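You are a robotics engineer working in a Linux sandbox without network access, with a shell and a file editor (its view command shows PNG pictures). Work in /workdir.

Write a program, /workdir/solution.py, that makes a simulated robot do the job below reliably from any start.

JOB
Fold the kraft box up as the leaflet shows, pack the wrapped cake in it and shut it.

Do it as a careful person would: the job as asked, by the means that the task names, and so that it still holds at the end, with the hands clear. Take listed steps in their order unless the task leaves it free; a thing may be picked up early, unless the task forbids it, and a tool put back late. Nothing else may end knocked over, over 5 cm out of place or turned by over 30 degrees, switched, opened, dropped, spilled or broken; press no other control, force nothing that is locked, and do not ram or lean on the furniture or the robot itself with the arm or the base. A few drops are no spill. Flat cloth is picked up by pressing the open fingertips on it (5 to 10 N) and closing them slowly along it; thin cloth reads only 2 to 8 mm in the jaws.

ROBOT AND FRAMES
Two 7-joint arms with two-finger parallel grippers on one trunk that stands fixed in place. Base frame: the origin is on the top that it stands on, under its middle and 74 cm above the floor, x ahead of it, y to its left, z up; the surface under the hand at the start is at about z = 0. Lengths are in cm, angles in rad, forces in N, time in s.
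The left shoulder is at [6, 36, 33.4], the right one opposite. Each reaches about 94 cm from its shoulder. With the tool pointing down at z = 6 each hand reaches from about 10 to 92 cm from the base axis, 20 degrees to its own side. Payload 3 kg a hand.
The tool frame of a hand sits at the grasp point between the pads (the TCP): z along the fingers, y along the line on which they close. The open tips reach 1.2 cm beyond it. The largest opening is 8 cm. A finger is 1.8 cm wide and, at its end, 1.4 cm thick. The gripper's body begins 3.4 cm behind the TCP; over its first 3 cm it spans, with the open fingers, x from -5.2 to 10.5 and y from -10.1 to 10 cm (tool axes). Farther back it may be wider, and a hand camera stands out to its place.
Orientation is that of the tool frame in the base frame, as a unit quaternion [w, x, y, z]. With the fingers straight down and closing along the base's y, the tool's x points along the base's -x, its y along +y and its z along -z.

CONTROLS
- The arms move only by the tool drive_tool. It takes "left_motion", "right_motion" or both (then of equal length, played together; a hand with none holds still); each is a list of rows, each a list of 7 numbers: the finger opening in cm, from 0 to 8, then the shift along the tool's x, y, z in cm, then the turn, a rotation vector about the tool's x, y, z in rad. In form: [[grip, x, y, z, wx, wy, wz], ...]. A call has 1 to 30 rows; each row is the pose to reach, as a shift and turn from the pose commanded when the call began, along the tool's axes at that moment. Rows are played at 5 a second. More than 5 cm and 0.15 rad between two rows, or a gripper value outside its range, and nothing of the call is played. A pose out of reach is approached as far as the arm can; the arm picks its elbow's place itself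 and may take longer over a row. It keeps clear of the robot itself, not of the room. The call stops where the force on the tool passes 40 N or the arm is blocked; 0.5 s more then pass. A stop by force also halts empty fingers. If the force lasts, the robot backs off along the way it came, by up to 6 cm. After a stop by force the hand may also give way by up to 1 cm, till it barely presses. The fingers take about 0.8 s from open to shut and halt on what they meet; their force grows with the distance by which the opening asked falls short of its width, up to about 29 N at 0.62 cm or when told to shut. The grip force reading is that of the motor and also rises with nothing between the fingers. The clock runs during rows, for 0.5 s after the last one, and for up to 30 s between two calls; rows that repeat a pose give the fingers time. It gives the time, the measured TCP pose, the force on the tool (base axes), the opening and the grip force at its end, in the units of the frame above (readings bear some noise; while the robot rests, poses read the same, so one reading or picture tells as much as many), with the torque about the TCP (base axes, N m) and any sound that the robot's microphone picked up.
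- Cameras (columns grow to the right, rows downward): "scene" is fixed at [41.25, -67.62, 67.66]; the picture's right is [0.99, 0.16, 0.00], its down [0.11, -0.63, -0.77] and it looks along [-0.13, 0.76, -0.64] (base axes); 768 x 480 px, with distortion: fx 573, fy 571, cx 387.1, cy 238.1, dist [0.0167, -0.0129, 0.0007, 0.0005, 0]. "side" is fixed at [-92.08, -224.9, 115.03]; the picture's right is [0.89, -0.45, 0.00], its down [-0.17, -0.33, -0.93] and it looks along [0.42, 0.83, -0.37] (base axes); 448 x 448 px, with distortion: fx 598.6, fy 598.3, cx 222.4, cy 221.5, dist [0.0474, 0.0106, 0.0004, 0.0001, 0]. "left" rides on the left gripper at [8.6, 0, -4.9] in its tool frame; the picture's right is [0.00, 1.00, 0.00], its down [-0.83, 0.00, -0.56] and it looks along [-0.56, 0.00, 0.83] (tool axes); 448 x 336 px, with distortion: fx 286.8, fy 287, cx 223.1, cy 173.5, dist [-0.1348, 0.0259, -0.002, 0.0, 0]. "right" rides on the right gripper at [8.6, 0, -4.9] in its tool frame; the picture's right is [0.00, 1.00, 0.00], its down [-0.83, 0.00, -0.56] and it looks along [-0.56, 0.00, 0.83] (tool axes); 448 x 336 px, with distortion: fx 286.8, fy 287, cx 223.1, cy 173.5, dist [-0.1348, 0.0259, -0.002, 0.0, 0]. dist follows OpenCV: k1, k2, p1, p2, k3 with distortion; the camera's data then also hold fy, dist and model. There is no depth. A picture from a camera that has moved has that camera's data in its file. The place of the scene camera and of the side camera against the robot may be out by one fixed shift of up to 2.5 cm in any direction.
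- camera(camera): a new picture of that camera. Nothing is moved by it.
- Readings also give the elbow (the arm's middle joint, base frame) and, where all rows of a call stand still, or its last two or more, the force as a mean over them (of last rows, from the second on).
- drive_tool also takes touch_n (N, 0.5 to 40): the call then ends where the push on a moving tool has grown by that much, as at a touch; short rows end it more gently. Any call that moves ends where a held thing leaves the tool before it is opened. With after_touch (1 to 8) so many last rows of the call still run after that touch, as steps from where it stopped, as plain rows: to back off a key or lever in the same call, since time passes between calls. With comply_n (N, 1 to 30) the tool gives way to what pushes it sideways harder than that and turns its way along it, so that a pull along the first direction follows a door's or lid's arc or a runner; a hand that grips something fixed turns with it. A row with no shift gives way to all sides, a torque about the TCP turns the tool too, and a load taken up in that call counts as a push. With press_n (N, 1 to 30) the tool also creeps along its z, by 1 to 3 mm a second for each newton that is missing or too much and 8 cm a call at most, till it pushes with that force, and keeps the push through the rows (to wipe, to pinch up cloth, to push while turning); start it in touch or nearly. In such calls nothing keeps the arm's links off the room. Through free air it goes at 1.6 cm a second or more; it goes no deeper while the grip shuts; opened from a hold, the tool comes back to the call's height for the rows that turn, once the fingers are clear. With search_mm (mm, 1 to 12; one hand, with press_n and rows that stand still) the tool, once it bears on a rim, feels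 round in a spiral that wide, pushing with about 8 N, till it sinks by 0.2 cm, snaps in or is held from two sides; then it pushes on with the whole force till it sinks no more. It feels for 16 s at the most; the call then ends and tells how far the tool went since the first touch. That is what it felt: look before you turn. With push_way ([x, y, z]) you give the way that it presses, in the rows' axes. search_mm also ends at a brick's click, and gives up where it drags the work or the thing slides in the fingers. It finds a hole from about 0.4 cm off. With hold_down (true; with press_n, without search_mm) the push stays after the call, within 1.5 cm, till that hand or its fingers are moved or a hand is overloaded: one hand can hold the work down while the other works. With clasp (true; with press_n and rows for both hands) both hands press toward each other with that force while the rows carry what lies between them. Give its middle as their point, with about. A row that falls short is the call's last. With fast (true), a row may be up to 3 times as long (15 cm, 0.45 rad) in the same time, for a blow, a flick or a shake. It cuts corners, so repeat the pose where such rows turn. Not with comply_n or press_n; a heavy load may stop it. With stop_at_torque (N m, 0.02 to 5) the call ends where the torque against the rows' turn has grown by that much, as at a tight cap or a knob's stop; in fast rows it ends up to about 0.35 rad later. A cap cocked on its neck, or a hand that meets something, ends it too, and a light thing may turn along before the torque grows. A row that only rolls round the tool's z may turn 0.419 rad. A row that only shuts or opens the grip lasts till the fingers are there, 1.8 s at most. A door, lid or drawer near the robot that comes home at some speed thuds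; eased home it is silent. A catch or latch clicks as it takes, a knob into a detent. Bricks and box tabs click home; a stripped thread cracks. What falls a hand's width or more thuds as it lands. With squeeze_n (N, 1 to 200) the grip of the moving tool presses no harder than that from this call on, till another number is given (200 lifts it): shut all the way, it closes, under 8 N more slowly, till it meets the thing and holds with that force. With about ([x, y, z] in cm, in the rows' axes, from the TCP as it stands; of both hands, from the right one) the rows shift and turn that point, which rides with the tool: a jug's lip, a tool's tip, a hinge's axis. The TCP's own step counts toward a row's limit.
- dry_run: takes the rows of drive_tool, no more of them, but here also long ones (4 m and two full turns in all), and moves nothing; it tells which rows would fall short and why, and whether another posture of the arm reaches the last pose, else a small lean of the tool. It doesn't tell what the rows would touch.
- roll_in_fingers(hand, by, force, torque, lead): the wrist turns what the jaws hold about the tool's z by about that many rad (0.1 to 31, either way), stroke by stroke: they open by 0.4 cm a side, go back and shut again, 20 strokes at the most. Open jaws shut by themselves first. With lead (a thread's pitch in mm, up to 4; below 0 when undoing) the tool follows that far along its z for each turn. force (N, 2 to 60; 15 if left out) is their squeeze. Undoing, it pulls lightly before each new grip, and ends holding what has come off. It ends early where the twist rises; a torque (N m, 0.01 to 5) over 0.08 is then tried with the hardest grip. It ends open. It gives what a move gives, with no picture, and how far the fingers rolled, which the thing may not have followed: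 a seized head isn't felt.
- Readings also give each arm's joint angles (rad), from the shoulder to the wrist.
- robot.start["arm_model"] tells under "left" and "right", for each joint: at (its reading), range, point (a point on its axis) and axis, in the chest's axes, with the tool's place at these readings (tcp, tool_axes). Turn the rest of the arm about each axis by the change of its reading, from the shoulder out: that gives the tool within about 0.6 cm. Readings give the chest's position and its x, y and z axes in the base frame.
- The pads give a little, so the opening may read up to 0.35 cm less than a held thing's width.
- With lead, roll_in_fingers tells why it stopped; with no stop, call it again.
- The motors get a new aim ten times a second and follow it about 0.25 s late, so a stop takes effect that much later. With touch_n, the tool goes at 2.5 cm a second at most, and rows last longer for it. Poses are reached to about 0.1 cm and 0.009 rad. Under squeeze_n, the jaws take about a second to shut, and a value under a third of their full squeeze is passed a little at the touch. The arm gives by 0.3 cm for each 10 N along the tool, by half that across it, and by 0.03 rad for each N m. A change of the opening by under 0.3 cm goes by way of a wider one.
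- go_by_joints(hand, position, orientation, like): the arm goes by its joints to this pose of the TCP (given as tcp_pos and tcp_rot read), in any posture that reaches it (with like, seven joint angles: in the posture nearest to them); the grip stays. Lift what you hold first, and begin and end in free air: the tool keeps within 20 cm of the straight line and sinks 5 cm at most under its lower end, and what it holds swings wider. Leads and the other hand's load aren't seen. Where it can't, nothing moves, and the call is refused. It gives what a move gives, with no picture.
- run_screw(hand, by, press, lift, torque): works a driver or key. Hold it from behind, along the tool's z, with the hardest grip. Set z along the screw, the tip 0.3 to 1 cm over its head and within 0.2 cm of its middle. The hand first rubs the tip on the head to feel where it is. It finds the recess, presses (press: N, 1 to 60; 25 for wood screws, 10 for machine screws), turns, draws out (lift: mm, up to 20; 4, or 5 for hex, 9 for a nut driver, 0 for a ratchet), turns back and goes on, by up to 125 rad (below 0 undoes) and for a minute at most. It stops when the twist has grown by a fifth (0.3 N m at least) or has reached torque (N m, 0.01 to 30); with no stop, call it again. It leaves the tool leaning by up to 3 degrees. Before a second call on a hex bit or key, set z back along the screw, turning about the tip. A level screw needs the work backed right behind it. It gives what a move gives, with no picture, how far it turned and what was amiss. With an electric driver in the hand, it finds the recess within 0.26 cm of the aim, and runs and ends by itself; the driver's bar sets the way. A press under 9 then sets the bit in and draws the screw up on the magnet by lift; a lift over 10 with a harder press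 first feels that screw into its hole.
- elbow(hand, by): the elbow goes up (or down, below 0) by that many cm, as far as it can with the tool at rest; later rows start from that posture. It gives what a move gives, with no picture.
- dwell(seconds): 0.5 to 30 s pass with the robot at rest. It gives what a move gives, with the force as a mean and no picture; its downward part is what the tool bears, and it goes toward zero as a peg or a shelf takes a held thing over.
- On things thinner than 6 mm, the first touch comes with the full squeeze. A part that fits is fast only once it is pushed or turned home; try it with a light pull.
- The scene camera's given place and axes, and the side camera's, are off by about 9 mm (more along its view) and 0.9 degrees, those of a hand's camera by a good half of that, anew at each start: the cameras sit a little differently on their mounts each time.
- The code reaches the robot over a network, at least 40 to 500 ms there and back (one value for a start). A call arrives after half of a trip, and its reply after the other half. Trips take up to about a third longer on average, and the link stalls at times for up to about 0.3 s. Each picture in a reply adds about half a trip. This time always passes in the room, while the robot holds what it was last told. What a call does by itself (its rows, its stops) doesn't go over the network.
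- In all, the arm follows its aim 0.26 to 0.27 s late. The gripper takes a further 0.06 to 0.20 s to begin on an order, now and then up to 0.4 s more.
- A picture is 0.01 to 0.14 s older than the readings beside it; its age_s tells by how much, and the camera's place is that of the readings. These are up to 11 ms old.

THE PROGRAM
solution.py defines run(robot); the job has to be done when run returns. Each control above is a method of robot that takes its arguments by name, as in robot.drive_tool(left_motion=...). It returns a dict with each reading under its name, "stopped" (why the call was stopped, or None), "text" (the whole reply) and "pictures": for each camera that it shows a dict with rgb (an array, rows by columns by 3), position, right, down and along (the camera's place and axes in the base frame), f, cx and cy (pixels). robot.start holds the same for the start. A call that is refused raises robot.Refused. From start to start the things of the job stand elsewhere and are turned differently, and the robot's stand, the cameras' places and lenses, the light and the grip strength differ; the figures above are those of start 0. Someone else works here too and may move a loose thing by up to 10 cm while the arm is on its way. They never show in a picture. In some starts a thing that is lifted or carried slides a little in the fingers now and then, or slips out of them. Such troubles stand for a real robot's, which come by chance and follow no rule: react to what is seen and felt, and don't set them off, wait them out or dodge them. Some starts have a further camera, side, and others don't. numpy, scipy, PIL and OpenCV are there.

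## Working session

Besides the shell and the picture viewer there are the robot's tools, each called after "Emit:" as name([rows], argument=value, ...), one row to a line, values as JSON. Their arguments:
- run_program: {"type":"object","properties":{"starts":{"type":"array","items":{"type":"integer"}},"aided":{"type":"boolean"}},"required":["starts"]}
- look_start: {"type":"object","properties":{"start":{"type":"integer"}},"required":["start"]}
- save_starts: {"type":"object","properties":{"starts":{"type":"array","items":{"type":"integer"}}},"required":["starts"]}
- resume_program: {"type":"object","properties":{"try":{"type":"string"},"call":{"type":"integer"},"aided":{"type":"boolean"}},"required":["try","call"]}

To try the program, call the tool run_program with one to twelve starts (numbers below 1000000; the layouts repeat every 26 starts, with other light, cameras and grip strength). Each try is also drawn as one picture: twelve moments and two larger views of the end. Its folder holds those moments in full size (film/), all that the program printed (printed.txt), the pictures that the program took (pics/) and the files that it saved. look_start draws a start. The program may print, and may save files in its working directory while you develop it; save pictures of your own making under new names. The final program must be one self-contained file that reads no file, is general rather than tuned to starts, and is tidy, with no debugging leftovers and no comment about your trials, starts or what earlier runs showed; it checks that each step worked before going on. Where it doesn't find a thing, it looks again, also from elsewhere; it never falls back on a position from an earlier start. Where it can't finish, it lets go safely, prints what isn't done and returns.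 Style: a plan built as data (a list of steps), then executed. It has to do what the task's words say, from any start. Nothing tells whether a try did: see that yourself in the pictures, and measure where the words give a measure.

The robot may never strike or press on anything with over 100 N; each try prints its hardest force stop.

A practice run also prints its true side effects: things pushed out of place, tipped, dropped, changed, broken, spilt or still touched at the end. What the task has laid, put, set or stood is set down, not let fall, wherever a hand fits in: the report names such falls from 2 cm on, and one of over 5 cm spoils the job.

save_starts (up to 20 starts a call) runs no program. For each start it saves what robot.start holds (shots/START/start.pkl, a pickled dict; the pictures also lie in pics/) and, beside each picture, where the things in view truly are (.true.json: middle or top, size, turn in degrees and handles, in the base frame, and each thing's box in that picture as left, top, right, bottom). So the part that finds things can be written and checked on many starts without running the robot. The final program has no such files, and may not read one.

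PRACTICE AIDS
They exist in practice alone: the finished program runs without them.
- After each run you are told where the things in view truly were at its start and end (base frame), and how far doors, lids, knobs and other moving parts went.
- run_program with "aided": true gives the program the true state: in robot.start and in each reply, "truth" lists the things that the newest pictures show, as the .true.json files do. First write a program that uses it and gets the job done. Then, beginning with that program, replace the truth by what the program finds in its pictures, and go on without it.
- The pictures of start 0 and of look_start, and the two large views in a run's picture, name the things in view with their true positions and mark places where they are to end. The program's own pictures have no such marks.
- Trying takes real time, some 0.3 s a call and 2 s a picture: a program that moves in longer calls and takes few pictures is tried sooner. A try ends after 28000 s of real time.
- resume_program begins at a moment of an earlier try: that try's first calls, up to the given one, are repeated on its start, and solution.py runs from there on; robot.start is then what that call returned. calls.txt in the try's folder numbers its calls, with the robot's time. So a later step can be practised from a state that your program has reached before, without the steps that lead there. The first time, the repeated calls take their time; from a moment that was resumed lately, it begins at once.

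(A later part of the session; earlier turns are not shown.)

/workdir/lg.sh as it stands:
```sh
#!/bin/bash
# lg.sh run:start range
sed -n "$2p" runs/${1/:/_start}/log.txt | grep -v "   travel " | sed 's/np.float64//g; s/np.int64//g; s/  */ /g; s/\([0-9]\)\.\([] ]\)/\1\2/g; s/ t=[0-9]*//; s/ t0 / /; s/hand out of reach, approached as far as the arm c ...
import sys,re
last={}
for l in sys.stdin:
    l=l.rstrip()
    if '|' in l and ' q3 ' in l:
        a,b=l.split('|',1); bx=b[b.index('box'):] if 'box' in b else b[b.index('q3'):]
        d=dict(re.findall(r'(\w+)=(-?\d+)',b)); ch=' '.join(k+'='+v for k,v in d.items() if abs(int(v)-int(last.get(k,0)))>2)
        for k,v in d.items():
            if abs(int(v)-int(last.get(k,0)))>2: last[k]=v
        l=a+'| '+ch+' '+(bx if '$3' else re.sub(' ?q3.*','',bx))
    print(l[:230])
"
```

View /tmp/mont_081_film.png

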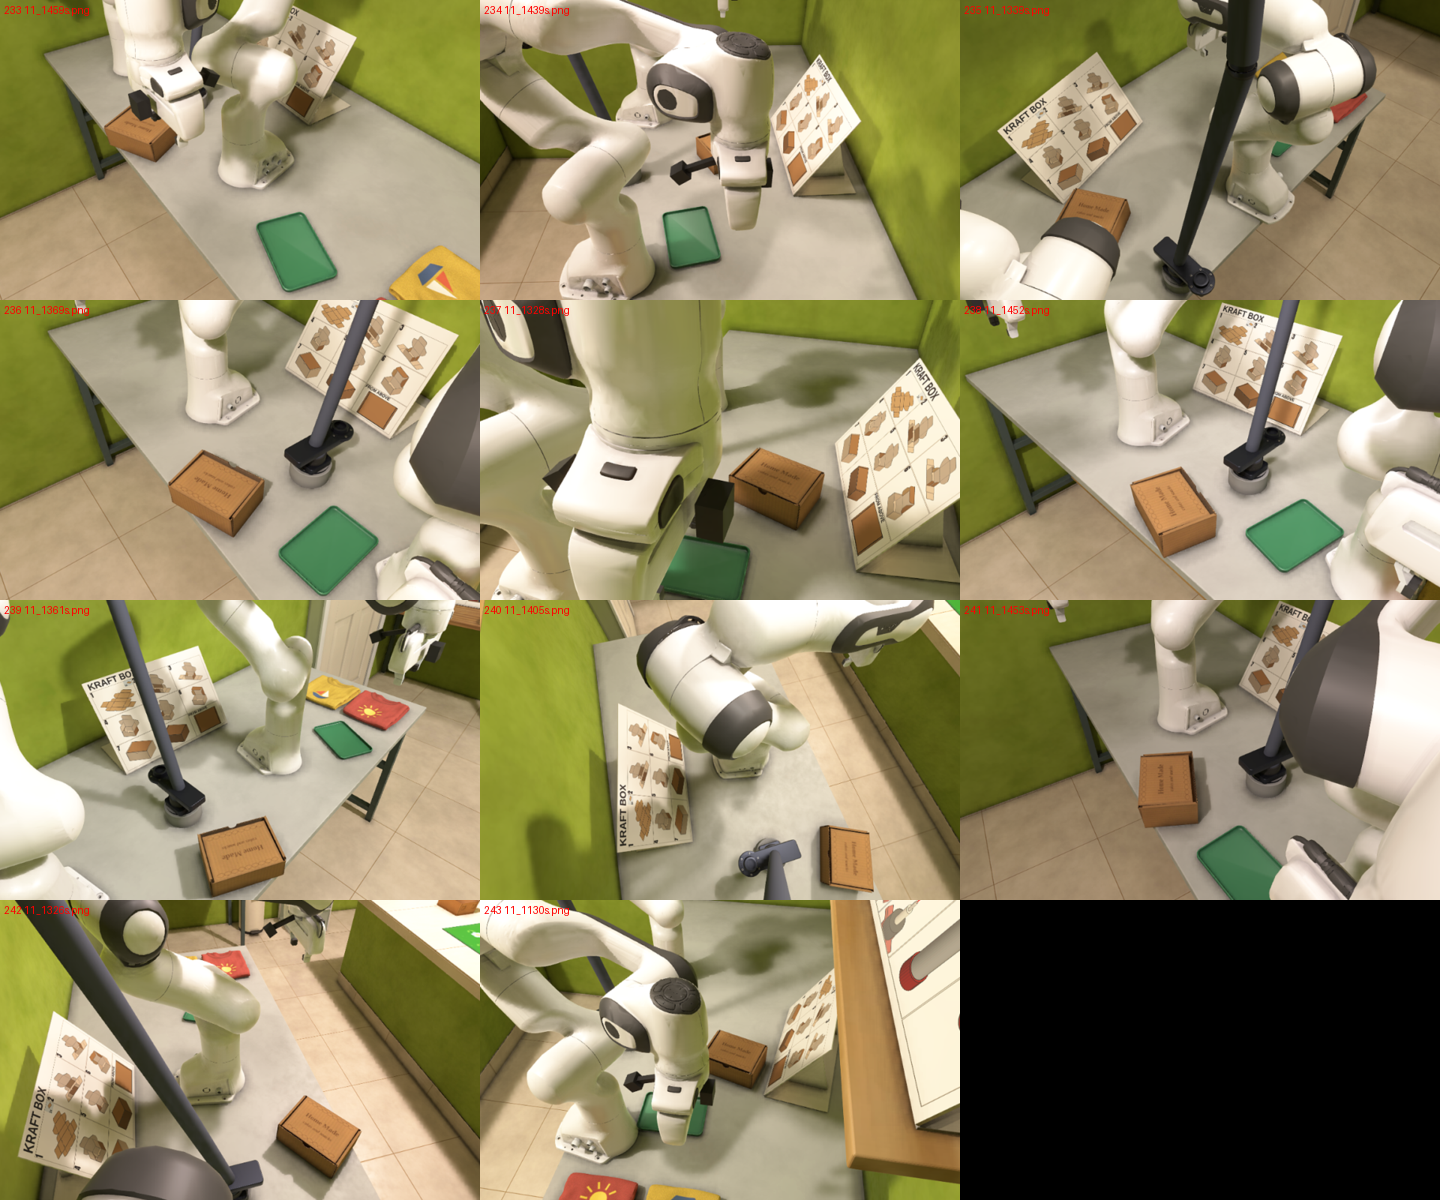

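View /tmp/mont_081_pics.png

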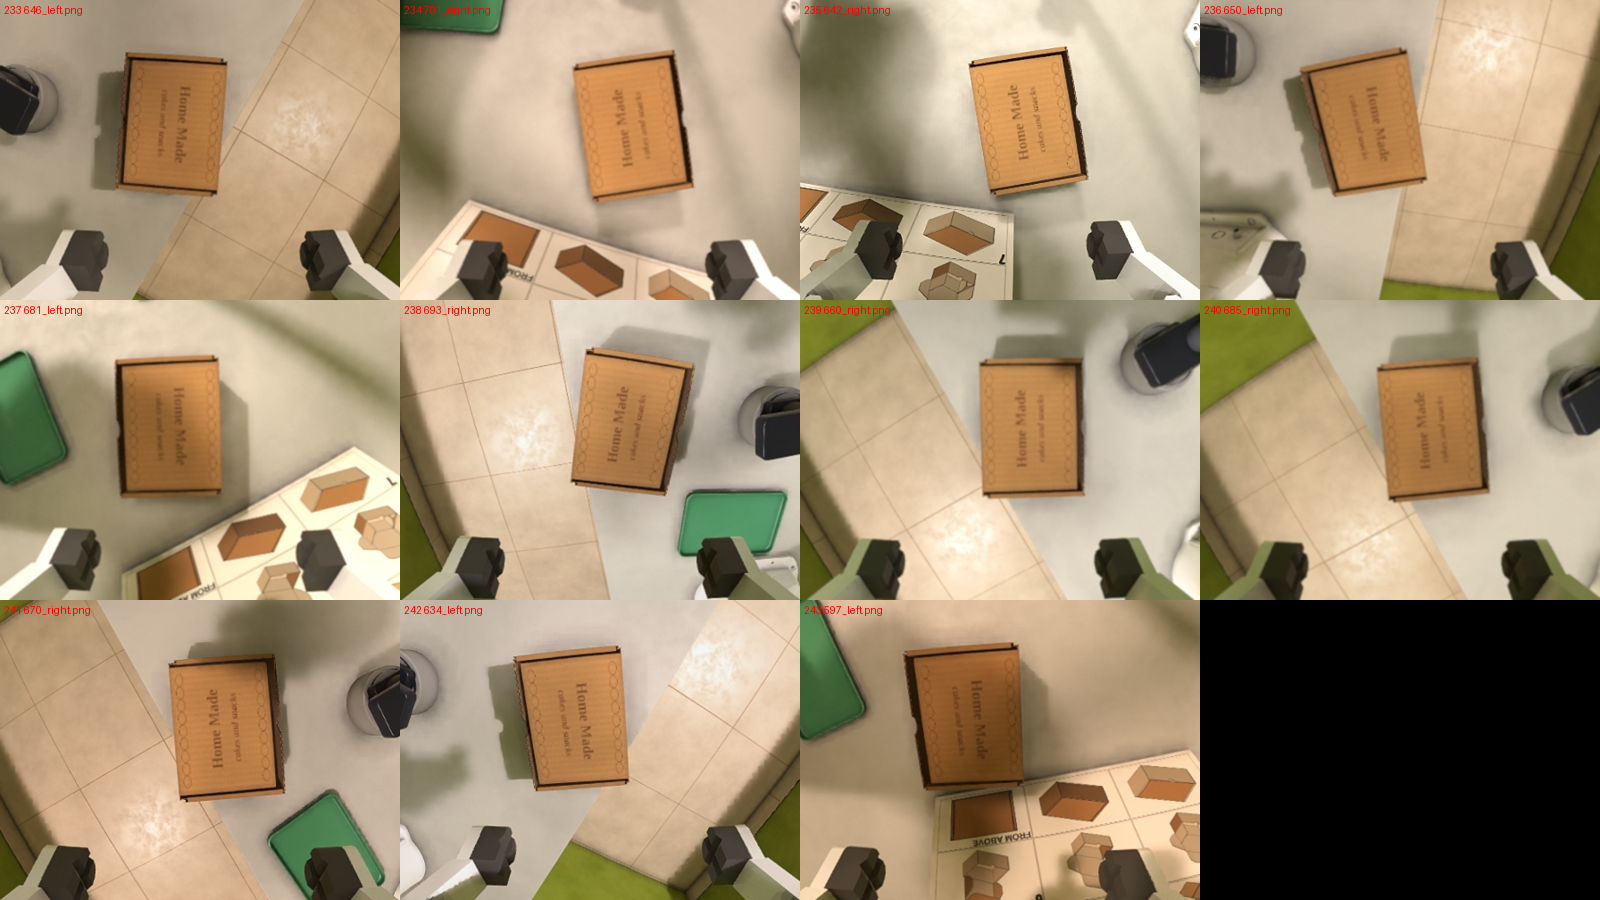

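```bash
cd /workdir && cp final.py final_081.py && cp -r src src_081 && cat src/d_plan.py
```

```text
# ---------------------------------------------------------------- where and how to work

AMPLE, SCANT = 2.2, -0.5
SHELF_DEPTH, SHELF_HEIGHT, TABLE_END = 24, 74, 69
NUDGES = np.array([(0, 0, 0), (0, -1.3, 0), (0.7, -0.5, 0.02), (-0.7, -0.5, -0.02), (0, 0.5, 0)])
NO_CARD = cKDTree(-99 * UP[None])


def park_way(hand):
    return vec(32, 48 * SIDE[hand], 36), tool(-UP, -EU), 8


def grasps_in(state):
    """The ways to hold the box: by an upright flap that a hand can get at, else by pressing on it."""
    found = []
    for flap, ways in PINCHES.items():
        if state.get(flap, 0) > 35:
            points = card_points(state)
            found += [(flap, *way) for way in ways if hand_gap(pinch_path(state, (flap, *way))[0], points) > 0]
    return found or PRESSES


def can_slide(state, grasp):
    """The loaded box is too heavy to be led by its lid."""
    return grasp[0] == 'front' or 'cake' not in state


def key_frames(moves, first):
    """The pairs of hand poses that a fold passes through, the most different first; a parked hand is left out."""
    now, frames = dict(first), []
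    for _, paths, _ in moves:
        for ways in zip(*paths.values()):
            now.update(zip(paths, ways))
            frames.append(dict(now))
    marks = np.array([[np.r_[f[r][0], 12 * f[r][1].ravel()] if r in f else np.full(12, 99.0) for r in ('work', 'hold')]
                      for f in frames])
    chosen, far = [], norm(marks - marks[0], axis=-1).max(-1) % 200 + 1e3
    while far.max() > 2.5:
        chosen.append(far.argmax())
        far = np.minimum(far, norm(marks - marks[chosen[-1]], axis=-1).max(-1))
    return [frames[i] for i in chosen]


class Room:
    """What stands about on the table, and how much room that leaves to the card and the arms (cm)."""

    def __init__(self, low=(-38, -61), high=(58, 61), edges=None, things=()):
        """low, high: the walls; edges: the table's along x, once it has been seen; things: name -> (place, size)."""
        self.low, self.high, self.edges, self.things = vec(*low), vec(*high), edges, dict(things)
        self.parked = {h: posture(h, *park_way(h)[:2])[2] for h in SIDE}

    def without_cake(self):
        return Room(self.low, self.high, self.edges, {k: v for k, v in self.things.items() if k != 'cake'})

    def things_gap(self, P):
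        """Distance of points to the walls, a shelf and the things; an unseen table may bear tall things anywhere."""
        x, y = (np.minimum(P[..., i] - self.low[i], self.high[i] - P[..., i]) for i in (0, 1))
        d = np.minimum(np.minimum(x, y), np.maximum(x - SHELF_DEPTH, SHELF_HEIGHT - P[..., 2]))
        for name, (place, size) in self.things.items():
            d = np.minimum(d, block_gap(P, place, size, sloped=name == 'leaflet'))
        return d if self.edges else np.minimum(d, P[..., 2] - LEAFLET[2])

    def on_table(self, places, points):
        x, y, _ = np.moveaxis(placed(places, points), -1, 0)
        return np.minimum.reduce([x - self.edges[0], self.edges[1] - x, TABLE_END - abs(y)]).min(-1)

    def card_room(self, places, points):
        room = np.empty(len(places))
        for i in range(0, len(places), 2000):
            P = placed(places[i:i + 2000], points)
            room[i:i + 2000] = np.minimum(self.things_gap(P).min(-1),
                                          body_gap(P[:, points[:, 2] > 0.5]).min(-1, initial=99) + 0.5)
        return 0.6 + 0.8 * room

    def clearance(self, hand, S):
        """Distance of an arm's spheres to the robot's body and the things."""
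        return (np.minimum(body_gap(S, SIDE[hand]), self.things_gap(S)) - RADII)[..., :-2].min(-1)

    def arm_room(self, hand, p, R):
        q, spare, S = posture(hand, p, R)
        return np.minimum(spare, self.clearance(hand, S)), S, q

    def frame_room(self, places, ways):
        """Room for hands whose waypoints are given in the box frame; a hand without one is parked."""
        room, spheres = np.full(len(places), np.inf), dict(self.parked)
        for hand, (p, R, _) in ways.items():
            mine, spheres[hand], _ = self.arm_room(hand, *posed(places, p, R))
            room = np.minimum(room, mine)
        live = room > -1
        left, right = (S[live] if S.ndim == 3 else S for S in spheres.values())
        room[live] = np.minimum(room[live], arm_gap(left, right, RADII + SWAY))
        return room

    def entry_room(self, places, state, hand, grasp):
        """Room for a hand on its way into a grasp."""
        first = press_way(*grasp) if grasp in PRESSES else pinch_path(state, grasp)[0]
        return np.minimum(*(self.arm_room(hand, *posed(places, *way[:2]))[0] for way in (first, backed(first, 7))))

    def exit_room(self, places, state):
        """Room for the best of the grasps by which the box could be moved on."""
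        return np.max([np.minimum(self.frame_room(places, {hand: grasp_way(state, grasp)}),
                                  self.entry_room(places, state, hand, grasp))
                       for hand, grasp in product(SIDE, grasps_in(state)) if can_slide(state, grasp)], 0)

    def fold_room(self, places, room, job, worker, state, least=SCANT):
        """Room for a fold at each place; room is what the card alone has there."""
        hands = {'work': worker, 'hold': OTHER[worker]}
        room = np.minimum.reduce([room, self.on_table(places, job['ground']),
                                  *(-self.on_table(places, point[None]) for point in job['void'])])
        for frame in key_frames(job['moves'], {'hold': grasp_way(state, job['grasp'])} if job['grasp'] else {}):
            live = np.flatnonzero(room > least)
            if len(live):
                ways = {hands[role]: way for role, way in frame.items()}
                room[live] = np.minimum(room[live], self.frame_room(places[live], ways))
        return room

    def rehearse(self, places, job, worker, state):
        """Room for a fold at each place, in the postures that the arms come into as they follow their tools."""
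        hands, room = {'work': worker, 'hold': OTHER[worker]}, np.full(len(places), np.inf)
        at, q, spheres = {}, {}, dict(self.parked)
        first = [move('enter', hold=grasp_way(state, job['grasp']))] if job['grasp'] else []
        for kind, paths, _ in first + job['moves']:
            for ways in zip(*paths.values()):
                for hand, way in zip(map(hands.get, paths), ways):
                    if kind in ('enter', 'travel'):
                        q[hand] = posture(hand, *posed(places, *way[:2]))[0]
                    else:
                        for p, R, _ in between(at[hand], way, strides(at[hand], way, 4, 0.2)):
                            q[hand] = follow(hand, q[hand], *posed(places, p, R))
                    at[hand], spheres[hand] = way, forward(hand, q[hand])[2]
                    room = np.minimum.reduce([room, spare_reach(q[hand]), self.clearance(hand, spheres[hand])])
                room = np.minimum(room, arm_gap(*spheres.values(), RADII + SWAY))
        return room

    def steady_room(self, places, job, worker, state):
        """The rehearsed room at each place; less where a small error in the place would cost much of it."""
        near = places[:, None] + NUDGES @ np.swapaxes(yawed(places[:, 2]), 1, 2)
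        room = self.rehearse(near.reshape(-1, 3), job, worker, state).reshape(len(places), -1)
        return (room + 1.4 * NUDGES.any(1)).min(1)

    def cake_access(self, places, points):
        """Room that the card leaves to a hand that is to pick the cake up."""
        if 'cake' not in self.things:
            return np.inf
        cake, P = self.things['cake'][0], placed(places, points)
        grip = best_grip(self.without_cake(), NO_CARD, cake, SIDE, True)[2]
        beside = cKDTree(placed(cake, hand_bodies(cake_ways(grip)))).query(P, distance_upper_bound=8)[0].min(-1) - 4
        return np.minimum(beside, 0.4 * (norm((P - cake)[..., :2], axis=-1).min(-1) - 9))


def shortfall(room):
    return np.maximum(AMPLE - room, 0) ** 2


class Routes:
    """The cheapest ways to slide the card from its place to any other, with changes of grasp."""

    def __init__(self, room, place, state, held, shunned=()):
        """held: the present grasp; shunned: grasps and folds that have failed."""
        self.room, self.state, self.shunned, self.flat = room, state, shunned, grasps_in(state) == PRESSES
        self.points = card_points(state)
        self.grasps = list(product(SIDE, grasps_in(state)))
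        self.least = min(0.3, self.card_room(place[None])[0] - 0.7)
        steps = np.arange(-4, 41, 2.0) + place[0] % 2, np.arange(-31, 31, 2.0) + (place[1] + 1) % 2
        yaws = place[2] + rad(np.arange(0, 10 if self.flat else 360, 10))
        grid = np.stack(np.meshgrid(*steps, yaws, indexing='ij'), -1)
        self.places = grid.reshape(-1, 3)
        self.start = np.argmin(norm(self.places - place, axis=1))
        self.places[self.start] = place
        n, card = len(self.places), self.card_room(self.places)
        live = np.flatnonzero(card > self.least)
        index = np.arange(n).reshape(grid.shape[:3])
        a = np.r_[index[1:].ravel(), index[:, 1:].ravel(), index.ravel()]
        b = np.r_[index[:-1].ravel(), index[:, :-1].ravel(), np.roll(index, 1, 2).ravel()]
        rows, columns, costs = [], [], []
        for k, grasp in enumerate(self.grasps, 1):
            arm = np.full(n, -np.inf)
            arm[live] = self.grasp_room(self.places[live], grasp)
            good, cost = arm > 0.3, 0.2 + 0.1 * shortfall(np.maximum(np.minimum(arm, card), -5))
            link, takes = good[a] & good[b] & can_slide(state, grasp[1]), np.flatnonzero(good)
            takes = takes[room.entry_room(self.places[takes], state, *grasp) > 0]
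            rows += [k * n + a[link], takes]
            columns += [k * n + b[link], k * n + takes]
            costs += [(cost[a] + cost[b])[link] / 2, 3 + 5 * cost[takes] + 15 * shunned.count(grasp)]
        first = self.start + (n * self.layer(held) if held in self.grasps else 0)
        graph = sparse.csr_matrix((np.hstack([9, *costs]),
                                   (np.hstack([first, *rows]), np.hstack([self.start, *columns]))),
                                  shape=(n * (len(self.grasps) + 1),) * 2)
        cost, self.before = dijkstra(graph, False, first, return_predecessors=True)
        self.cost = cost.reshape(-1, n)

    def card_room(self, places):
        ground = np.pad(rect(-3, 3, -3, 9 if self.flat else 3), ((0, 0), (0, 1)))
        return np.minimum(self.room.card_room(places, self.points), self.room.on_table(places, ground))

    def grasp_room(self, places, grasp):
        way = grasp_way(self.state, grasp[1])
        room = self.room.frame_room(places, {grasp[0]: way})
        return np.minimum(room, self.room.on_table(places, way[0][None]) - 4) if self.flat else room

    def layer(self, grasp):
        return 1 + self.grasps.index(grasp) if grasp else 0

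    def legs(self, goal, grasp):
        """The way to a place as a list of (grasp, places), with needless corners cut."""
        n, nodes = len(self.places), [self.layer(grasp) * len(self.places) + goal]
        while self.before[nodes[-1]] >= 0:
            nodes.append(self.before[nodes[-1]])
        return [(self.grasps[k - 1], self.straightened(self.grasps[k - 1], self.places[[i % n for i in run]]))
                for k, run in groupby(nodes[::-1], lambda i: i // n) if k]

    def straightened(self, grasp, places):
        def room(P):
            return np.minimum(self.card_room(P), self.grasp_room(P, grasp))

        places[:, 2] = np.unwrap(places[:, 2])
        had, path, i = np.minimum(room(places), AMPLE), [places[:1]], 0
        while i < len(places) - 1:
            for j in range(len(places) - 1, i, -1):
                line = np.linspace(places[i], places[j], 2 + int(norm((places[j] - places[i]) * [1, 1, 16]) / 1.5))[1:]
                if j == i + 1 or room(line).min() > had[i:j + 1].min() - 0.2:
                    break
            path.append(line)
            i = j
        return np.concatenate(path)


def choose(routes, jobs, reluctance=1, favoured=SIDE):
    """The variant of a fold, the working hand and the place that leave most room for least sliding about."""
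    def price(live, spare):
        return np.where(spare > SCANT, effort[live] + 6 * shortfall(spare), np.inf)

    best, room, cards = (np.inf,), routes.room, {}
    reached = np.flatnonzero(np.isfinite(routes.cost).any(0))
    places = routes.places[reached]
    for job, worker in product(jobs, SIDE):
        key, grasp = repr(job['states']), (OTHER[worker], job['grasp']) if job['grasp'] else None
        if grasp and grasp not in routes.grasps:
            continue
        if key not in cards:
            cards[key] = room.card_room(places, card_points(*job['states']))
            if 'cake' in job['after'] or routes.flat:
                cards[key] = np.minimum(cards[key], room.exit_room(places, {**routes.state, **job['after']}) - 1)
            if 'cake' in job['after']:
                cards[key] = np.minimum(cards[key], room.cake_access(places, routes.points))
        effort = reluctance * (routes.cost[routes.layer(grasp), reached] + 60 * (worker not in favoured))
        effort += 15 * routes.shunned.count((worker, job['choice']))
        live = np.flatnonzero(price(..., cards[key]) < best[0])
        if not len(live):
            continue
        spare = room.fold_room(places[live], cards[key][live], job, worker, routes.state)
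        cost = price(live, spare)
        few = np.argsort(cost)[:min(60, (cost < best[0]).sum())]
        if len(few):
            live = live[few]
            spare = np.minimum(spare[few], room.steady_room(places[live], job, worker, routes.state))
            cost = price(live, spare)
            if cost.min() < best[0]:
                best = cost.min(), job, worker, grasp, reached[live[cost.argmin()]], spare[cost.argmin()]
    if len(best) == 1:
        raise Failed('there is no place with room for it')
    _, job, worker, grasp, goal, spare = best
    return job, worker, routes.legs(goal, grasp), spare


def detours(hand, ends, count, random):
    """Postures to pass through between two others: drawn back or up from either, and high over the way between."""
    share = np.r_[np.arange(count) % 2, random.random(count)][:, None]
    p, R, _ = forward(hand, ends[0] + share * (ends[1] - ends[0]))
    up = random.random((count, 1))
    p[:count] += random.uniform(2, 15, (count, 1)) * (up * UP - (1 - up) * R[:count, :, 2])
    p[:count] += random.normal(0, 1.5, (count, 3))
    p[count:] += random.normal(0, 10, (count, 3)) + 10 * UP
    R[count::2] = yawed(random.uniform(-np.pi, np.pi, len(R[count::2]))) @ tool(-UP, EU)
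    q = np.r_[posture(hand, p, R)[0], ends[np.arange(count) % 2] + random.normal(0, 0.25, (count, 7))]
    return q[spare_reach(q) > 0]


def clear_way(hand, ends, gaps, random, direct=True):
    """Postures from one end to the other, joined by straight runs in joint space that keep clear of everything.

    gaps(q) gives the arm's distance to each kind of obstacle; close to an end it may be as small as it is there."""
    def free(q):
        far = norm((q[:, None] - ends) * ARM_LEVER, axis=-1, keepdims=True)
        return (gaps(q) > np.minimum(want, (had - 0.2 + slope * far).min(1))).all(-1)

    had = gaps(ends)
    for want, slope, count in ((4, 0.2, 20), (2.5, 0.15, 30), (2, 0.1, 50), (1.2, 0.05, 80), (0.6, 0.02, 120)):
        stops = detours(hand, ends, count, random)
        nodes, checked = np.r_[ends, stops[free(stops)]], set()
        lengths = norm((nodes[:, None] - nodes) * ARM_LEVER, axis=-1) + 20
        lengths[0, 1] = lengths[1, 0] = lengths[0, 1] * direct
        for _ in range(5 * count):
            before, path = dijkstra(lengths, indices=1, return_predecessors=True)[1], [0]
            while before[path[-1]] >= 0:
                path.append(before[path[-1]])
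            if len(path) == 1:
                break
            for i, j in zip(path, path[1:]):
                if (i, j) not in checked and not free(np.linspace(nodes[i], nodes[j], int(lengths[i, j] / 2))).all():
                    lengths[i, j] = lengths[j, i] = 0
                    break
                checked.add((i, j))
            else:
                return nodes[path]
    raise Blocked('there is no clear way for an arm')


def doorstep(hand, q, gaps):
    """A posture with more room about it than q, from which the tool can be driven straight to where it is at q."""
    p, R, _ = forward(hand, q[None])
    ways = unit(np.array([way for way in product((-1, 0, 1), repeat=3) if any(way)]))
    Q, free, least, best = np.tile(q, (len(ways), 1)), True, np.minimum(gaps(q[None]), 2) - 0.2, (-np.inf, q)
    for distance in range(2, 13, 2):
        Q = follow(hand, Q, p + distance * ways, R)
        room, miss = gaps(Q), norm(forward(hand, Q)[0] - p - distance * ways, axis=1)
        free &= (room > least).all(1) & (spare_reach(Q) > 0) & (miss < 0.2)
        worth = np.where(free, np.minimum(room.min(1), 5) - 0.1 * distance, -np.inf)
        if worth.max() > best[0]:
            best = worth.max(), Q[worth.argmax()]
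    return best[1]


def hops(hand, a, b):
    """Postures that cut a run in joint space into hops that take the tool little off the straight line."""
    p = forward(hand, np.linspace(a, b, 9))[0]
    if norm(p - np.linspace(p[0], p[-1], 9), axis=1).max() < 12 and p[:, 2].min() > p[[0, -1], 2].min() - 3.5:
        return [b]
    return hops(hand, a, (a + b) / 2) + hops(hand, (a + b) / 2, b)


def headroom(card, places):
    """How far the card keeps off the space above the cake and the fingers beside it, at each of the cake's places."""
    return cKDTree(card.data[:, :2]).query(placed(places, ring(6, 6.3, 0))[..., :2])[0].min(-1) - 1.5


def cake_ways(grip):
    """The poses of a hand on its way to a grip, in the cake's frame; a skew grip turns the cake square to the jaws."""
    first, skew = cake_grip(*grip), vec(0, 0, rad(grip[3]))
    turned = [(*posed(skew, p, R), opening) for p, R, opening in (first, cake_grip(*grip[:3]))]
    return [first, backed(first, 3.5), backed(first, 7), *turned * bool(grip[3])]


def hand_bodies(ways):
    return np.concatenate([p + HAND[2:, :3] @ R.T for p, R, _ in ways])


def cake_room(room, card, hand, places, grip):
    """Room for a hand that has a grip on the cake, at each of the cake's places."""
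    ways = cake_ways(grip)
    body, radii = hand_bodies(ways), np.tile(HAND[2:, 3], len(ways))
    near = np.minimum(card.query(placed(places, body))[0], body[:, 2] + 0.5) - radii
    return np.minimum.reduce([near.min(-1), *(room.frame_room(places, {hand: way}) for way in ways[:1] + ways[2:])])


def best_grip(room, card, place, hands, slanted):
    """The grip that picks the cake up with most room; a slanted one will do only to shift it."""
    upright = [0], BOTH, [0], [0]
    grips = product(*((0, 2, -2, 3.5, -3.5), BOTH, range(-36, 37, 6), (0, 12, -12, 20, -20)) if slanted else upright)
    options = []
    for hand, grip in product(hands, list(grips)):
        spare = cake_room(room, card, hand, place[None], grip)[0]
        cost = 6 * shortfall(spare) + grip[0] ** 2 / 3 + abs(grip[2]) / 20 + abs(grip[3]) / 4
        options.append((cost, spare, hand, grip))
    return min(options)[1:]


def resting_place(room, card, place, first, grip, second):
    """A free place on the way to the box where the first hand can set the cake down from a slanted grip, and a hand,
    preferably the second, can take it upright."""
    steps = np.arange(-30, 61, 2.5), np.arange(-80, 81, 2.5), place[2] + rad(np.arange(-180, 180, 20))
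    places = np.stack(np.meshgrid(*steps), -1).reshape(-1, 3)
    rim = np.pad(around(rect(-4.2, 4.2, -6.3, 6.3), 4.2), ((0, 0), (0, 1)), constant_values=1)
    places = places[room.on_table(places, rim) > 2]
    P = placed(places, rim)
    free = np.minimum(np.minimum(room.things_gap(P), body_gap(P) - 2).min(-1), headroom(card, places))
    places, free = places[free > 1], free[free > 1]
    free = np.minimum(free, cake_room(room, card, first, places, (*grip[:3], 0)))
    upright = [[cake_room(room, card, hand, places, (0, flip, 0, 0)) for flip in BOTH]
               for hand in (second, OTHER[second])]
    spare = np.minimum(free, np.max(upright, 1) - 1)
    if spare.max(initial=-1) < 0:
        return None
    behind = (places[:, 0] < 4) * np.where(abs(places[:, 1]) < 36, 250, 150)
    way = norm((places - place) * [1, 1, 8], axis=1) + 0.6 * card.query(places * [1, 1, 0])[0] + behind
    return places[np.argmin((6 * shortfall(spare) + [[0], [10]]).min(0) + 0.1 * way)]
```

```bash
cd /workdir && cat vb.py; sed -n 1,45p src/g_run.py; sed -n 120,172p src/g_run.py; sed -n 275,392p src/g_run.py; ls -d runs/*_start{24,50,76,102,128,154,180,206} 2>/dev/null; ls *.py | tr '\n' ' '
```

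```text
import sys,time,glob,warnings
from vw import *
warnings.simplefilter('ignore')
exec(''.join(open(f).read() for f in sorted(glob.glob('src/[a-x]_*.py'))).replace('def run(robot)','def _run(robot)'))
np.set_printoptions(suppress=True,precision=2,linewidth=170)
def mkview(v,cams,edges=None):
    L=v['last']; arms={h:forward(h,np.array(L[h+'_joint angles'])[None])[2][0] for h in SIDE}
    fs=[finger_spheres(vec(*L[h+'_tcp_pos']),Rotation.from_quat(np.roll(L[h+'_tcp_rot'],-1)).as_matrix(),L[h+'_gripper_width']) for h in SIDE]
    w=View(cams[v['hand']],v['pic'],np.concatenate([blockers(arms,v["hand"]),*fs]),edges); w.v=v; return w
def undist(w):
    p=w.v['pic']; lens=np.array([[w.f,0,p['cx']],[0,p['fy'],p['cy']],[0,0,1]]); ideal=np.array([[w.f,0,MIDDLE[0]],[0,w.f,MIDDLE[1]],[0,0,1]])
    im=cv2.remap(p['rgb'],*cv2.initUndistortRectifyMap(lens,vec(*p['dist']),None,ideal,CANVAS,cv2.CV_32FC1),cv2.INTER_LINEAR)
    m=np.isnan(w.burnt); im[m]=im[m]*[.6,.6,1]; return im
def draw(w,polys,col=(0,0,255),im=None,k=1):
    im=cv2.resize(undist(w),None,fx=k,fy=k,interpolation=cv2.INTER_CUBIC) if im is None else im
    for c in polys: cv2.polylines(im,[np.int32(np.clip((w.pixels(around(c,1))+.5)*k-.5,-1e4,1e4)*8)],True,col,1,cv2.LINE_AA,3)
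    return im
def tplace(v):
    DEBUG.fresh=v['fresh']; return true_place(v['T'])
def pl(t): return vec(t['centre'][0],t['centre'][1],rad(t['yaw']))
D=vec(1,1,180/np.pi)


# ---------------------------------------------------------------- doing the job

class Job:
    """The state of the work: the room, the box's place and creases, and what the hands hold."""

    def __init__(self, robot):
        self.rig, self.cameras = Rig(robot), {hand: Camera() for hand in SIDE}
        self.room, self.state = Room(), {}
        self.place = self.anchor = None  # where the box was seen, and where the hand that holds it takes it to be
        self.cake = None  # where the cake was seen
        self.held = self.carrying = None  # (hand, grasp) on the box, and (hand, grip) on the cake
        self.slip = 0  # how far the held flap has slid out of the fingers
        self.attempt, self.mishaps, self.shunned = None, (), []  # what is being tried, how it may end, what has failed
        self.random = np.random.default_rng(0)

    def world(self, way, place=None):
        return *posed(self.place if place is None else place, *way[:2]), way[2]

    def bound(self, state):
        """The creases that the hand on the box sets."""
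        return while_held(state, self.held[1][0]) if self.held and self.held[1] not in PRESSES else {}

    def angles(self, changes=()):
        state = {**self.state, **dict(changes)}
        return {**state, **self.bound(state)}

    def card(self, *changes):
        """Points on the card as it is, and as it may be."""
        points = card_points(self.state, *map(self.angles, [{}, *changes]))
        return NO_CARD if self.place is None else cKDTree(placed(self.place, points))

    def arms(self):
        return {hand: self.rig.spheres(hand) for hand in SIDE}

    def free_hands(self):
        return [hand for hand in SIDE if hand != (self.held or self.carrying or [None])[0]]

    def check_grip(self, hand, what, least=0.08):
        if self.rig.measured(hand)[2] < least:
            raise Failed(f'{what} is not between the fingers')

    # ---- free moves

    def leave_start(self):
        """Lift the hands over anything that may stand on the table, and draw them in."""
        S = np.concatenate(list(self.arms().values()))[:, :2]
        self.room = Room(np.minimum(self.room.low, S.min(0) - 6), np.maximum(self.room.high, S.max(0) + 6))
        self.rig.go({hand: [(vec(*p[:2], max(p[2], 32)), R, 8)] for hand, (p, R, _) in self.rig.aim.items()})
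        self.park(*sorted(SIDE, key=lambda hand: norm(self.rig.aim[hand][0] - park_way(hand)[0])))
        self.room = Room()

    def survey(self):
        """Look over the whole table, and find the blank, the things and the walls."""
        self.leave_start()
        patch = np.array([(x, y, 0) for x in range(-20, 21, 8) for y in range(-20, 21, 8)])
        strip = np.array([(x, y, 0) for x in range(0, 25, 2) for y in range(-64, 65, 2)])
        seen = {}
        for _ in range(3):
            DEBUG.tag = 'survey'
            for hand, s in SIDE.items():
                for centre in ((50, 14 * s, 6), (14, 62 * s, 0), (18, 14 * s, 0), (-22, 14 * s, 6)):
                    earlier = [seen[centre]] if centre in seen else []
                    with suppress(Failed):
                        seen[centre] = self.look([hand], patch + centre, (34, 42, 52, 65), earlier)
                self.park(hand)
                camera = self.cameras[hand]
                camera.learn_table([view for view in seen.values() if view.camera is camera], strip)
            views = list(seen.values())
            place, sure = search(views, card_pattern({}), vec(12, 0, 0), (24, 36, np.pi), (3, 3, rad(12)))
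            blank = placed(place, card_pattern({})[0])
            if sure > 0.45 and (room := map_room(views, blank)):
                self.room, self.place = room, place
                self.calibrate()
                self.room = map_room(views, blank) or room
                self.cake = self.room.things['cake'][0]
                DEBUG.room(self)
                return
        raise Failed('the blank, the tray and the leaflet were not all found')

    def calibrate(self):
        """Look at the blank from three sides with each hand, to learn how the cameras sit."""
        DEBUG.tag = 'calib'
        for _ in range(3):
            views = []
            for hand in SIDE:
                for n, distances in enumerate(((34, 42), (28, 36), (22, 28))):
                    views.append(self.look([hand], placed(self.place, card_points({})), distances,
                                           views[len(views) - n:]))
                self.park(hand)
            place = search_box(views[3:], self.place, {})
            self.place, agreement = calibrate(views, list(self.cameras.values()), place)
            DEBUG.judge(self, 'calib', dict(agreement=agreement))
            if agreement > 0.8:
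                return
        raise Failed('the blank was not seen clearly')

        raise Failed('the cake was not found')

    def tray_moved(self, places):
        """Look at the tray if a shift of it could get in the way of work at the places."""
        DEBUG.tag = 'tray'
        before = self.room.things['tray'][0]
        if block_gap(placed(places, card_points(self.state)), before, TRAY).min() < 18:
            with suppress(Blocked):
                self.spot_cake(self.look(self.free_hands(), placed(before, ring(12, 15, 0)), (36, 50, 65)), before)
        return norm((self.room.things['tray'][0] - before)[:2]) > 2

    # ---- holding and sliding the box

    def press(self, hand, way, force, stay=True):
        self.rig.go({hand: [shifted(way, 0.7 * UP)]})
        self.rig.resync(hand)
        self.rig.play({hand: [shifted(way, -0.4 * UP)]}, step=0.2, touch_n=4)
        self.bear(hand, force, stay, 1)

    def bear(self, hand, force, stay=True, rows=8):
        down = (self.rig.aim[hand][1].T @ -UP).tolist()
        self.rig.play({hand: [self.rig.aim[hand]] * rows}, press_n=force, push_way=down, hold_down=stay)
        self.rig.resync(hand)

    def take(self, hand, grasp):
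        """Press on the flat blank, or pinch a flap: softly at first, then set it upright and squeeze."""
        self.attempt = hand, grasp
        wide = 0 if grasp in PRESSES else 3 if grasp[0] == 'front' and 'cake' in self.state else 5
        first = press_way(*grasp) if grasp in PRESSES else pinch_path(self.state, grasp)[0]
        self.approach(hand, backed(first, 7, wide))
        if grasp in PRESSES:
            self.held, self.anchor = (hand, grasp), self.place
            return self.press(hand, self.world(first), 7, stay=False)
        first, *path = map(self.world, pinch_path(self.state, grasp))
        self.rig.go({hand: [shifted(first, 0, wide)]}, touch_n=12)
        self.rig.go({hand: [first]}, squeeze_n=4)
        DEBUG.state(self, 'take1', hand)
        self.check_grip(hand, 'the flap')
        self.held, self.anchor = (hand, grasp), self.place
        self.rig.go({hand: path}, step=1)
        self.rig.settle(hand, path[-1])
        self.rig.go({hand: path[-1:]}, squeeze_n=200)
        DEBUG.state(self, 'take3', hand)
        self.check_grip(hand, 'the flap')

    def release(self):
        """Lean a pinched flap back to where it rests, and draw the hand off."""
        if self.held:
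            (hand, grasp), self.held = self.held, None
            if grasp not in PRESSES:
                path = [self.world(way, self.anchor) for way in pinch_path(self.state, grasp)[:0:-1]]
                self.rig.go({hand: path + [shifted(path[-1], 0, 2 if 'cake' in self.state else 4)] * 3}, squeeze_n=200)
            self.rig.go({hand: [backed(self.rig.aim[hand], 7)]})

    def slide(self, hand, grasp, places):
        """Take the box if it is not held like that yet, and lead it through the places."""
        if self.held and self.held != (hand, grasp):
            self.release()
            self.find_box()
            if apart(self.place, places[0]) > 4:
                return False
        if not self.held or len(places) > 1:
            self.park(OTHER[hand])
        if not self.held:
            self.take(hand, grasp)
        way = grasp_way(self.state, grasp)
        if grasp in PRESSES and len(places) > 1:
            way = shifted(way, (self.rig.aim[hand][0][2] - way[0][2]) * UP)
            path = [self.world(way, self.anchor + 1.15 * (place - places[0])) for place in places[1:]]
            self.place = places[-1]
            self.rig.go({hand: path}, step=0.8, press_n=7, push_way=(path[0][1].T @ -UP).tolist())
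            self.rig.resync(hand)
            self.release()
            return False
        for k in range(1, len(places), 8):
            part = places[k - 1:k + 8]
            if 'cake' in self.state:  # more slowly, or the cake slides about
                part = ndimage.zoom(part, (3, 1), order=1, mode='nearest')
            self.rig.go({hand: [self.world(way, place) for place in part[1:]]})
            self.check_grip(hand, 'the flap')
            self.place = self.anchor = part[-1]
            self.rig.mend_posture(hand)
        DEBUG.state(self, 'slid')
        return True

    def arrange(self, build, choices, favoured=SIDE):
        """Slide the box to where a variant of a fold can be done, and take the hold that it needs."""
        for n in range(9):
            routes = Routes(self.room, self.place, self.state, self.held, self.shunned)
            job, worker, legs, spare = choose(routes, variants(build, self.state, *choices), 1 + n * n / 2, favoured)
            DEBUG.log('==', worker, job['choice'], 'spare %.1f' % spare, [(g, (p[-1] * [1, 1, 57.3]).round()) for g, p in legs])
            if n == 0 and self.tray_moved(np.concatenate([self.place[None], *(places for _, places in legs)])):
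                continue
            hold = (OTHER[worker], job['grasp']) if job['grasp'] else None
            legs = [(grasp, places) for grasp, places in legs if len(places) > 1]
            if legs or self.held != hold:
                arrived = all(self.slide(*grasp, places) for grasp, places in legs)
                if arrived and hold:
                    self.slide(*hold, self.place[None])
                else:
                    self.release()
                self.find_box()
            job = next(iter(variants(build, self.state, *zip(job['choice']))), None)
            here = self.place[None]
            if job and self.held == hold:
                room = self.room.card_room(here, card_points(*job['states']))
                room = self.room.fold_room(here, room, job, worker, self.state)
                room = np.minimum(room, self.room.rehearse(here, job, worker, self.state))
                DEBUG.log('   room here %.1f' % room[0])
                if room[0] > max(SCANT, min(spare, 1.6) - 0.6 - 0.2 * n):
                    if hold:
                        self.rig.mend_posture(hold[0])
                    else:
                        self.park(*SIDE)
                    return job, worker
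        raise Failed('the box could not be brought to a place with room')

    # ---- the cake
runs/061_start50
runs/062_start50
runs/074_start24
chain.py cs.py diag.py e1.py e2.py e3.py e4.py e5.py e6.py ed.py feas.py feas1.py feas2.py final.py final_081.py first.py g1.py g2.py g3.py g4.py g5.py g6.py g7.py g8.py g9.py geo.py kin.py lay.py lib0.py lib1.py lidsim.py mk.py mk2.py mkf.py mont.py pl.py q1.py q10.py q11.py q12.py q2.py q20.py q21.py q22.py q3.py q30.py q31.py q32.py q33.py q34.py q35.py q36.py q37.py q38.py q39.py q4.py q40.py q41.py q42.py q43.py q44.py q45.py q46.py q47.py q48.py q49.py q5.py q50.py q51.py q52.py q53.py q54.py q55.py q56.py q57.py q58.py q59.py q6.py q60.py q61.py q62.py q63.py q64.py q65.py q66.py q67.py q68.py q69.py q7.py q70.py q71.py q72.py q73.py q74.py q75.py q76.py q77.py q78.py q79.py q8.py q80.py q81.py q82.py q83.py q84.py q85.py q86.py q9.py sm.py solution.py summ.py t1.py t2.py t3.py t_a.py t_b.py t_c.py t_d.py t_e.py t_f.py t_p.py t_s.py t_x.py t_x0.py t_x1.py t_x2.py v1.py v2.py v3.py v4.py v5.py v6.py v7.py v8.py vb.py vis.py vw.py wrapl.py 
```

```bash
cd /workdir && cat chain.py; ls runs/074_start24; ./lg.sh 074:24 1,40 | cut -c1-420; sed -n 1,105p src/c_ops.py
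```

```text
from diag import *
def nearest(r,jobs):
    out=[]
    for job,w in product(jobs,SIDE):
        g=(OTHER[w],job['grasp']) if job['grasp'] else None
        live=np.flatnonzero(np.isfinite(r.cost[r.layer(g)]))
        if len(live):
            sp=r.room.fold_room(r.places[live],r.room.card_room(r.places[live],card_points(*job['states'])),job,w,r.state,-4); i=sp.argmax(); out.append((sp[i],r.places[live[i]],job,w))
    out.sort(key=lambda x:-x[0])
    return ''.join('\n      %.1f %s %s %s %s'%(sp,(p*[1,1,57.3]).round(),w,j['choice'],why(r.room,p,j,w,r.state)) for sp,p,j,w in out[:2])+' least %.1f card %.1f'%(r.least,r.card_room(r.places[r.start][None])[0])
N=int(sys.argv[1])
for s in map(int,sys.argv[2:]):
    room,place=room_of(s); state={}; held=None; print('==',s,place[:2],np.degrees(place[2]).round()); T=time.process_time(); takes=0
    for _,b,*ch in PLAN[:N]:
      while variants(b,state,*ch):
        r=Routes(room,place,state,held); jobs=variants(b,state,*ch); name=b.__name__
        try: job,w,legs,spare=choose(r,jobs); place=legs[-1][1][-1] if legs else place
        except Failed: print(name,'NONE',np.isfinite(r.cost[0]).sum(),nearest(r,jobs)); job=jobs[0]; state={**state,**job['after']}; held=None; continue
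        takes+=sum(g!=held for g,p in legs)
        print('%-10s %-5s %s spare %.1f'%(name,w,np.r_[place[:2],np.degrees(wrap(place[2]))].round(),spare),job['choice'],[(g[0][0]+str(g[1][0])[0],len(p)) for g,p in legs],why(room,place,job,w,state) if spare<1.3 else '',flush=True)
        state={**state,**job['after']}; held=(OTHER[w],job['grasp']) if job['grasp'] else None
        if b is lower_cake: room=room.without_cake()
    print('takes',takes,'cpu %.0f'%(time.process_time()-T))
pics


# ---------------------------------------------------------------- the folds, as data
# A fold is a list of moves in the box frame. A move is (kind, paths, options); paths gives each of the
# roles 'work' and 'hold' its waypoints (position, axes, opening).

TIP, FINGER_X, FINGER_Y = 1.23, 0.9, 1.45
BOTH = 1, -1
SLACK = 52  # a tuck flap that rests at less than this angle is creased again
EARS = list(product(('front ear', 'back ear'), BOTH))
FOOTING = rect(-6, 6, -4, 4)
PINCHES = {'front': [(0, 0, 1), (0, 0, -1), (1, 30, 1), (-1, 30, 1)],
           'tuck': [(0, 0, 1), (0, 0, -1), (1, 25, 1), (-1, 25, 1), (1, 25, -1), (-1, 25, -1)]}
PRESSES = [(u, v, yaw) for u, v in ((0, 0), (0, 19), (0, -9.5), (12, 0), (-12, 0), (19.5, 0), (-19.5, 0))
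           for yaw in (0, 90, 180, 270)]
# Ways to hold the blank down beside the working hand: turn, lean, side of the camera, sideways shift.
STAYS = sorted({(s * yaw, lean, flip, s * off) for s in BOTH for yaw, lean, flips, off in (
    (0, 10, BOTH, 0), (0, 25, BOTH, 0), (0, 40, [-1], 0), (30, 10, BOTH, 0), (30, 40, [-1], 0),
    (30, 40, [-1], -3.5), (55, 25, BOTH, 0), (55, 25, [1], -3.5)) for flip in flips})


def move(kind, options=None, **paths):
    return kind, {role: p if isinstance(p, list) else [p] for role, p in paths.items()}, options or {}


def pause(seconds):
    return move('wait', dict(seconds=seconds))


def fold(moves, states, after, grasp=None, ground=FOOTING, void=(), mishaps=(), trust=0.04):
    """states: the crease angles that the card passes through; after: those it ends with, or else mishaps;
    grasp: how the other hand holds the box meanwhile; ground, void: points that must and must not be over the table;
    trust: how much it counts for the outcome that the moves went through."""
    ground, void = (np.array([(*point[:2], 0) for point in points], float) for points in (ground, void))
    return dict(moves=moves, states=states, after=after, grasp=grasp, ground=ground, void=void, mishaps=mishaps,
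                trust=trust)


def rest(angle):
    """The angle that a crease springs back to."""
    return round(0.62 * (angle - 10))


def shifted(way, by, opening=None):
    return way[0] + by, way[1], way[2] if opening is None else opening


def backed(way, by, opening=None):
    return shifted(way, -by * way[1][:, 2], opening)


def on_panel(angles, name, point, z, x, opening=0):
    """A waypoint that is fixed to a panel; point, z and x are given as the blank lies flat."""
    R, t = hinged(angles)[name]
    return R @ point + t, R @ tool(z, x), opening


def chain(back, pitch, heading):
    """Crease angles from the slopes of the back wall, the lid and the tuck flap."""
    return {'back': back, 'lid': pitch - back, 'tuck': heading - pitch}


def while_held(state, flap):
    if flap == 'front':
        return {'front': 90}
    if state.get('back', 0) < 30:
        return chain(0, 0, 68)
    return chain(84, 3, 68)


def pinch_way(angles, flap, end, lean, flip):
    """The jaws on a raised flap: at its middle, or toward one end and leaning away over it."""
    _, crease, way, _ = PANELS[flap]
    depth, off = (6.6 if end else 6.3, 5.5) if flap == 'front' else (5.1 if end else 4.7, 4.3)
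    along = (end or 1) * EU
    point = crease + depth * way + end * off * EU
    return on_panel(angles, flap, point, -sin(lean) * along - cos(lean) * way, flip * along)


def press_way(u, v, yaw):
    """An edge of the shut fingers on the flat card."""
    R = tool(-UP, vec(cos(yaw), sin(yaw), 0)) @ turn(rad(15) * EU)
    return vec(u, v, CARD) - R @ vec(0, FINGER_Y, TIP), R, 0


def grasp_way(state, grasp):
    return press_way(*grasp) if grasp in PRESSES else pinch_way(while_held(state, grasp[0]), *grasp)


def pinch_path(state, grasp):
    """The waypoints from a free flap to the flap as it is held; the first slants the jaws as far as they can."""
    flap, held = grasp[0], while_held(state, grasp[0])
    free = {name: state.get(name, 0) for name in held}
    slope = sum(free.values())
    near = {**free, flap: free[flap] + np.clip(slope, 62, 105) - slope}
    path = [pinch_way({n: near[n] + k * (held[n] - near[n]) for n in held}, *grasp) for k in np.linspace(0, 1, 5)]
    return [(pinch_way(free, *grasp)[0], *path[0][1:]), *path]


def hand_gap(way, points):
    """Gap between the body of a hand and raised points of the card."""
    centres, points = way[0] + HAND[2:, :3] @ way[1].T, points[points[:, 2] > 1]
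    return (cKDTree(points).query(centres)[0] - HAND[2:, 3]).min()

sed: can't read runs/074_start24/log.txt: No such file or directory
```

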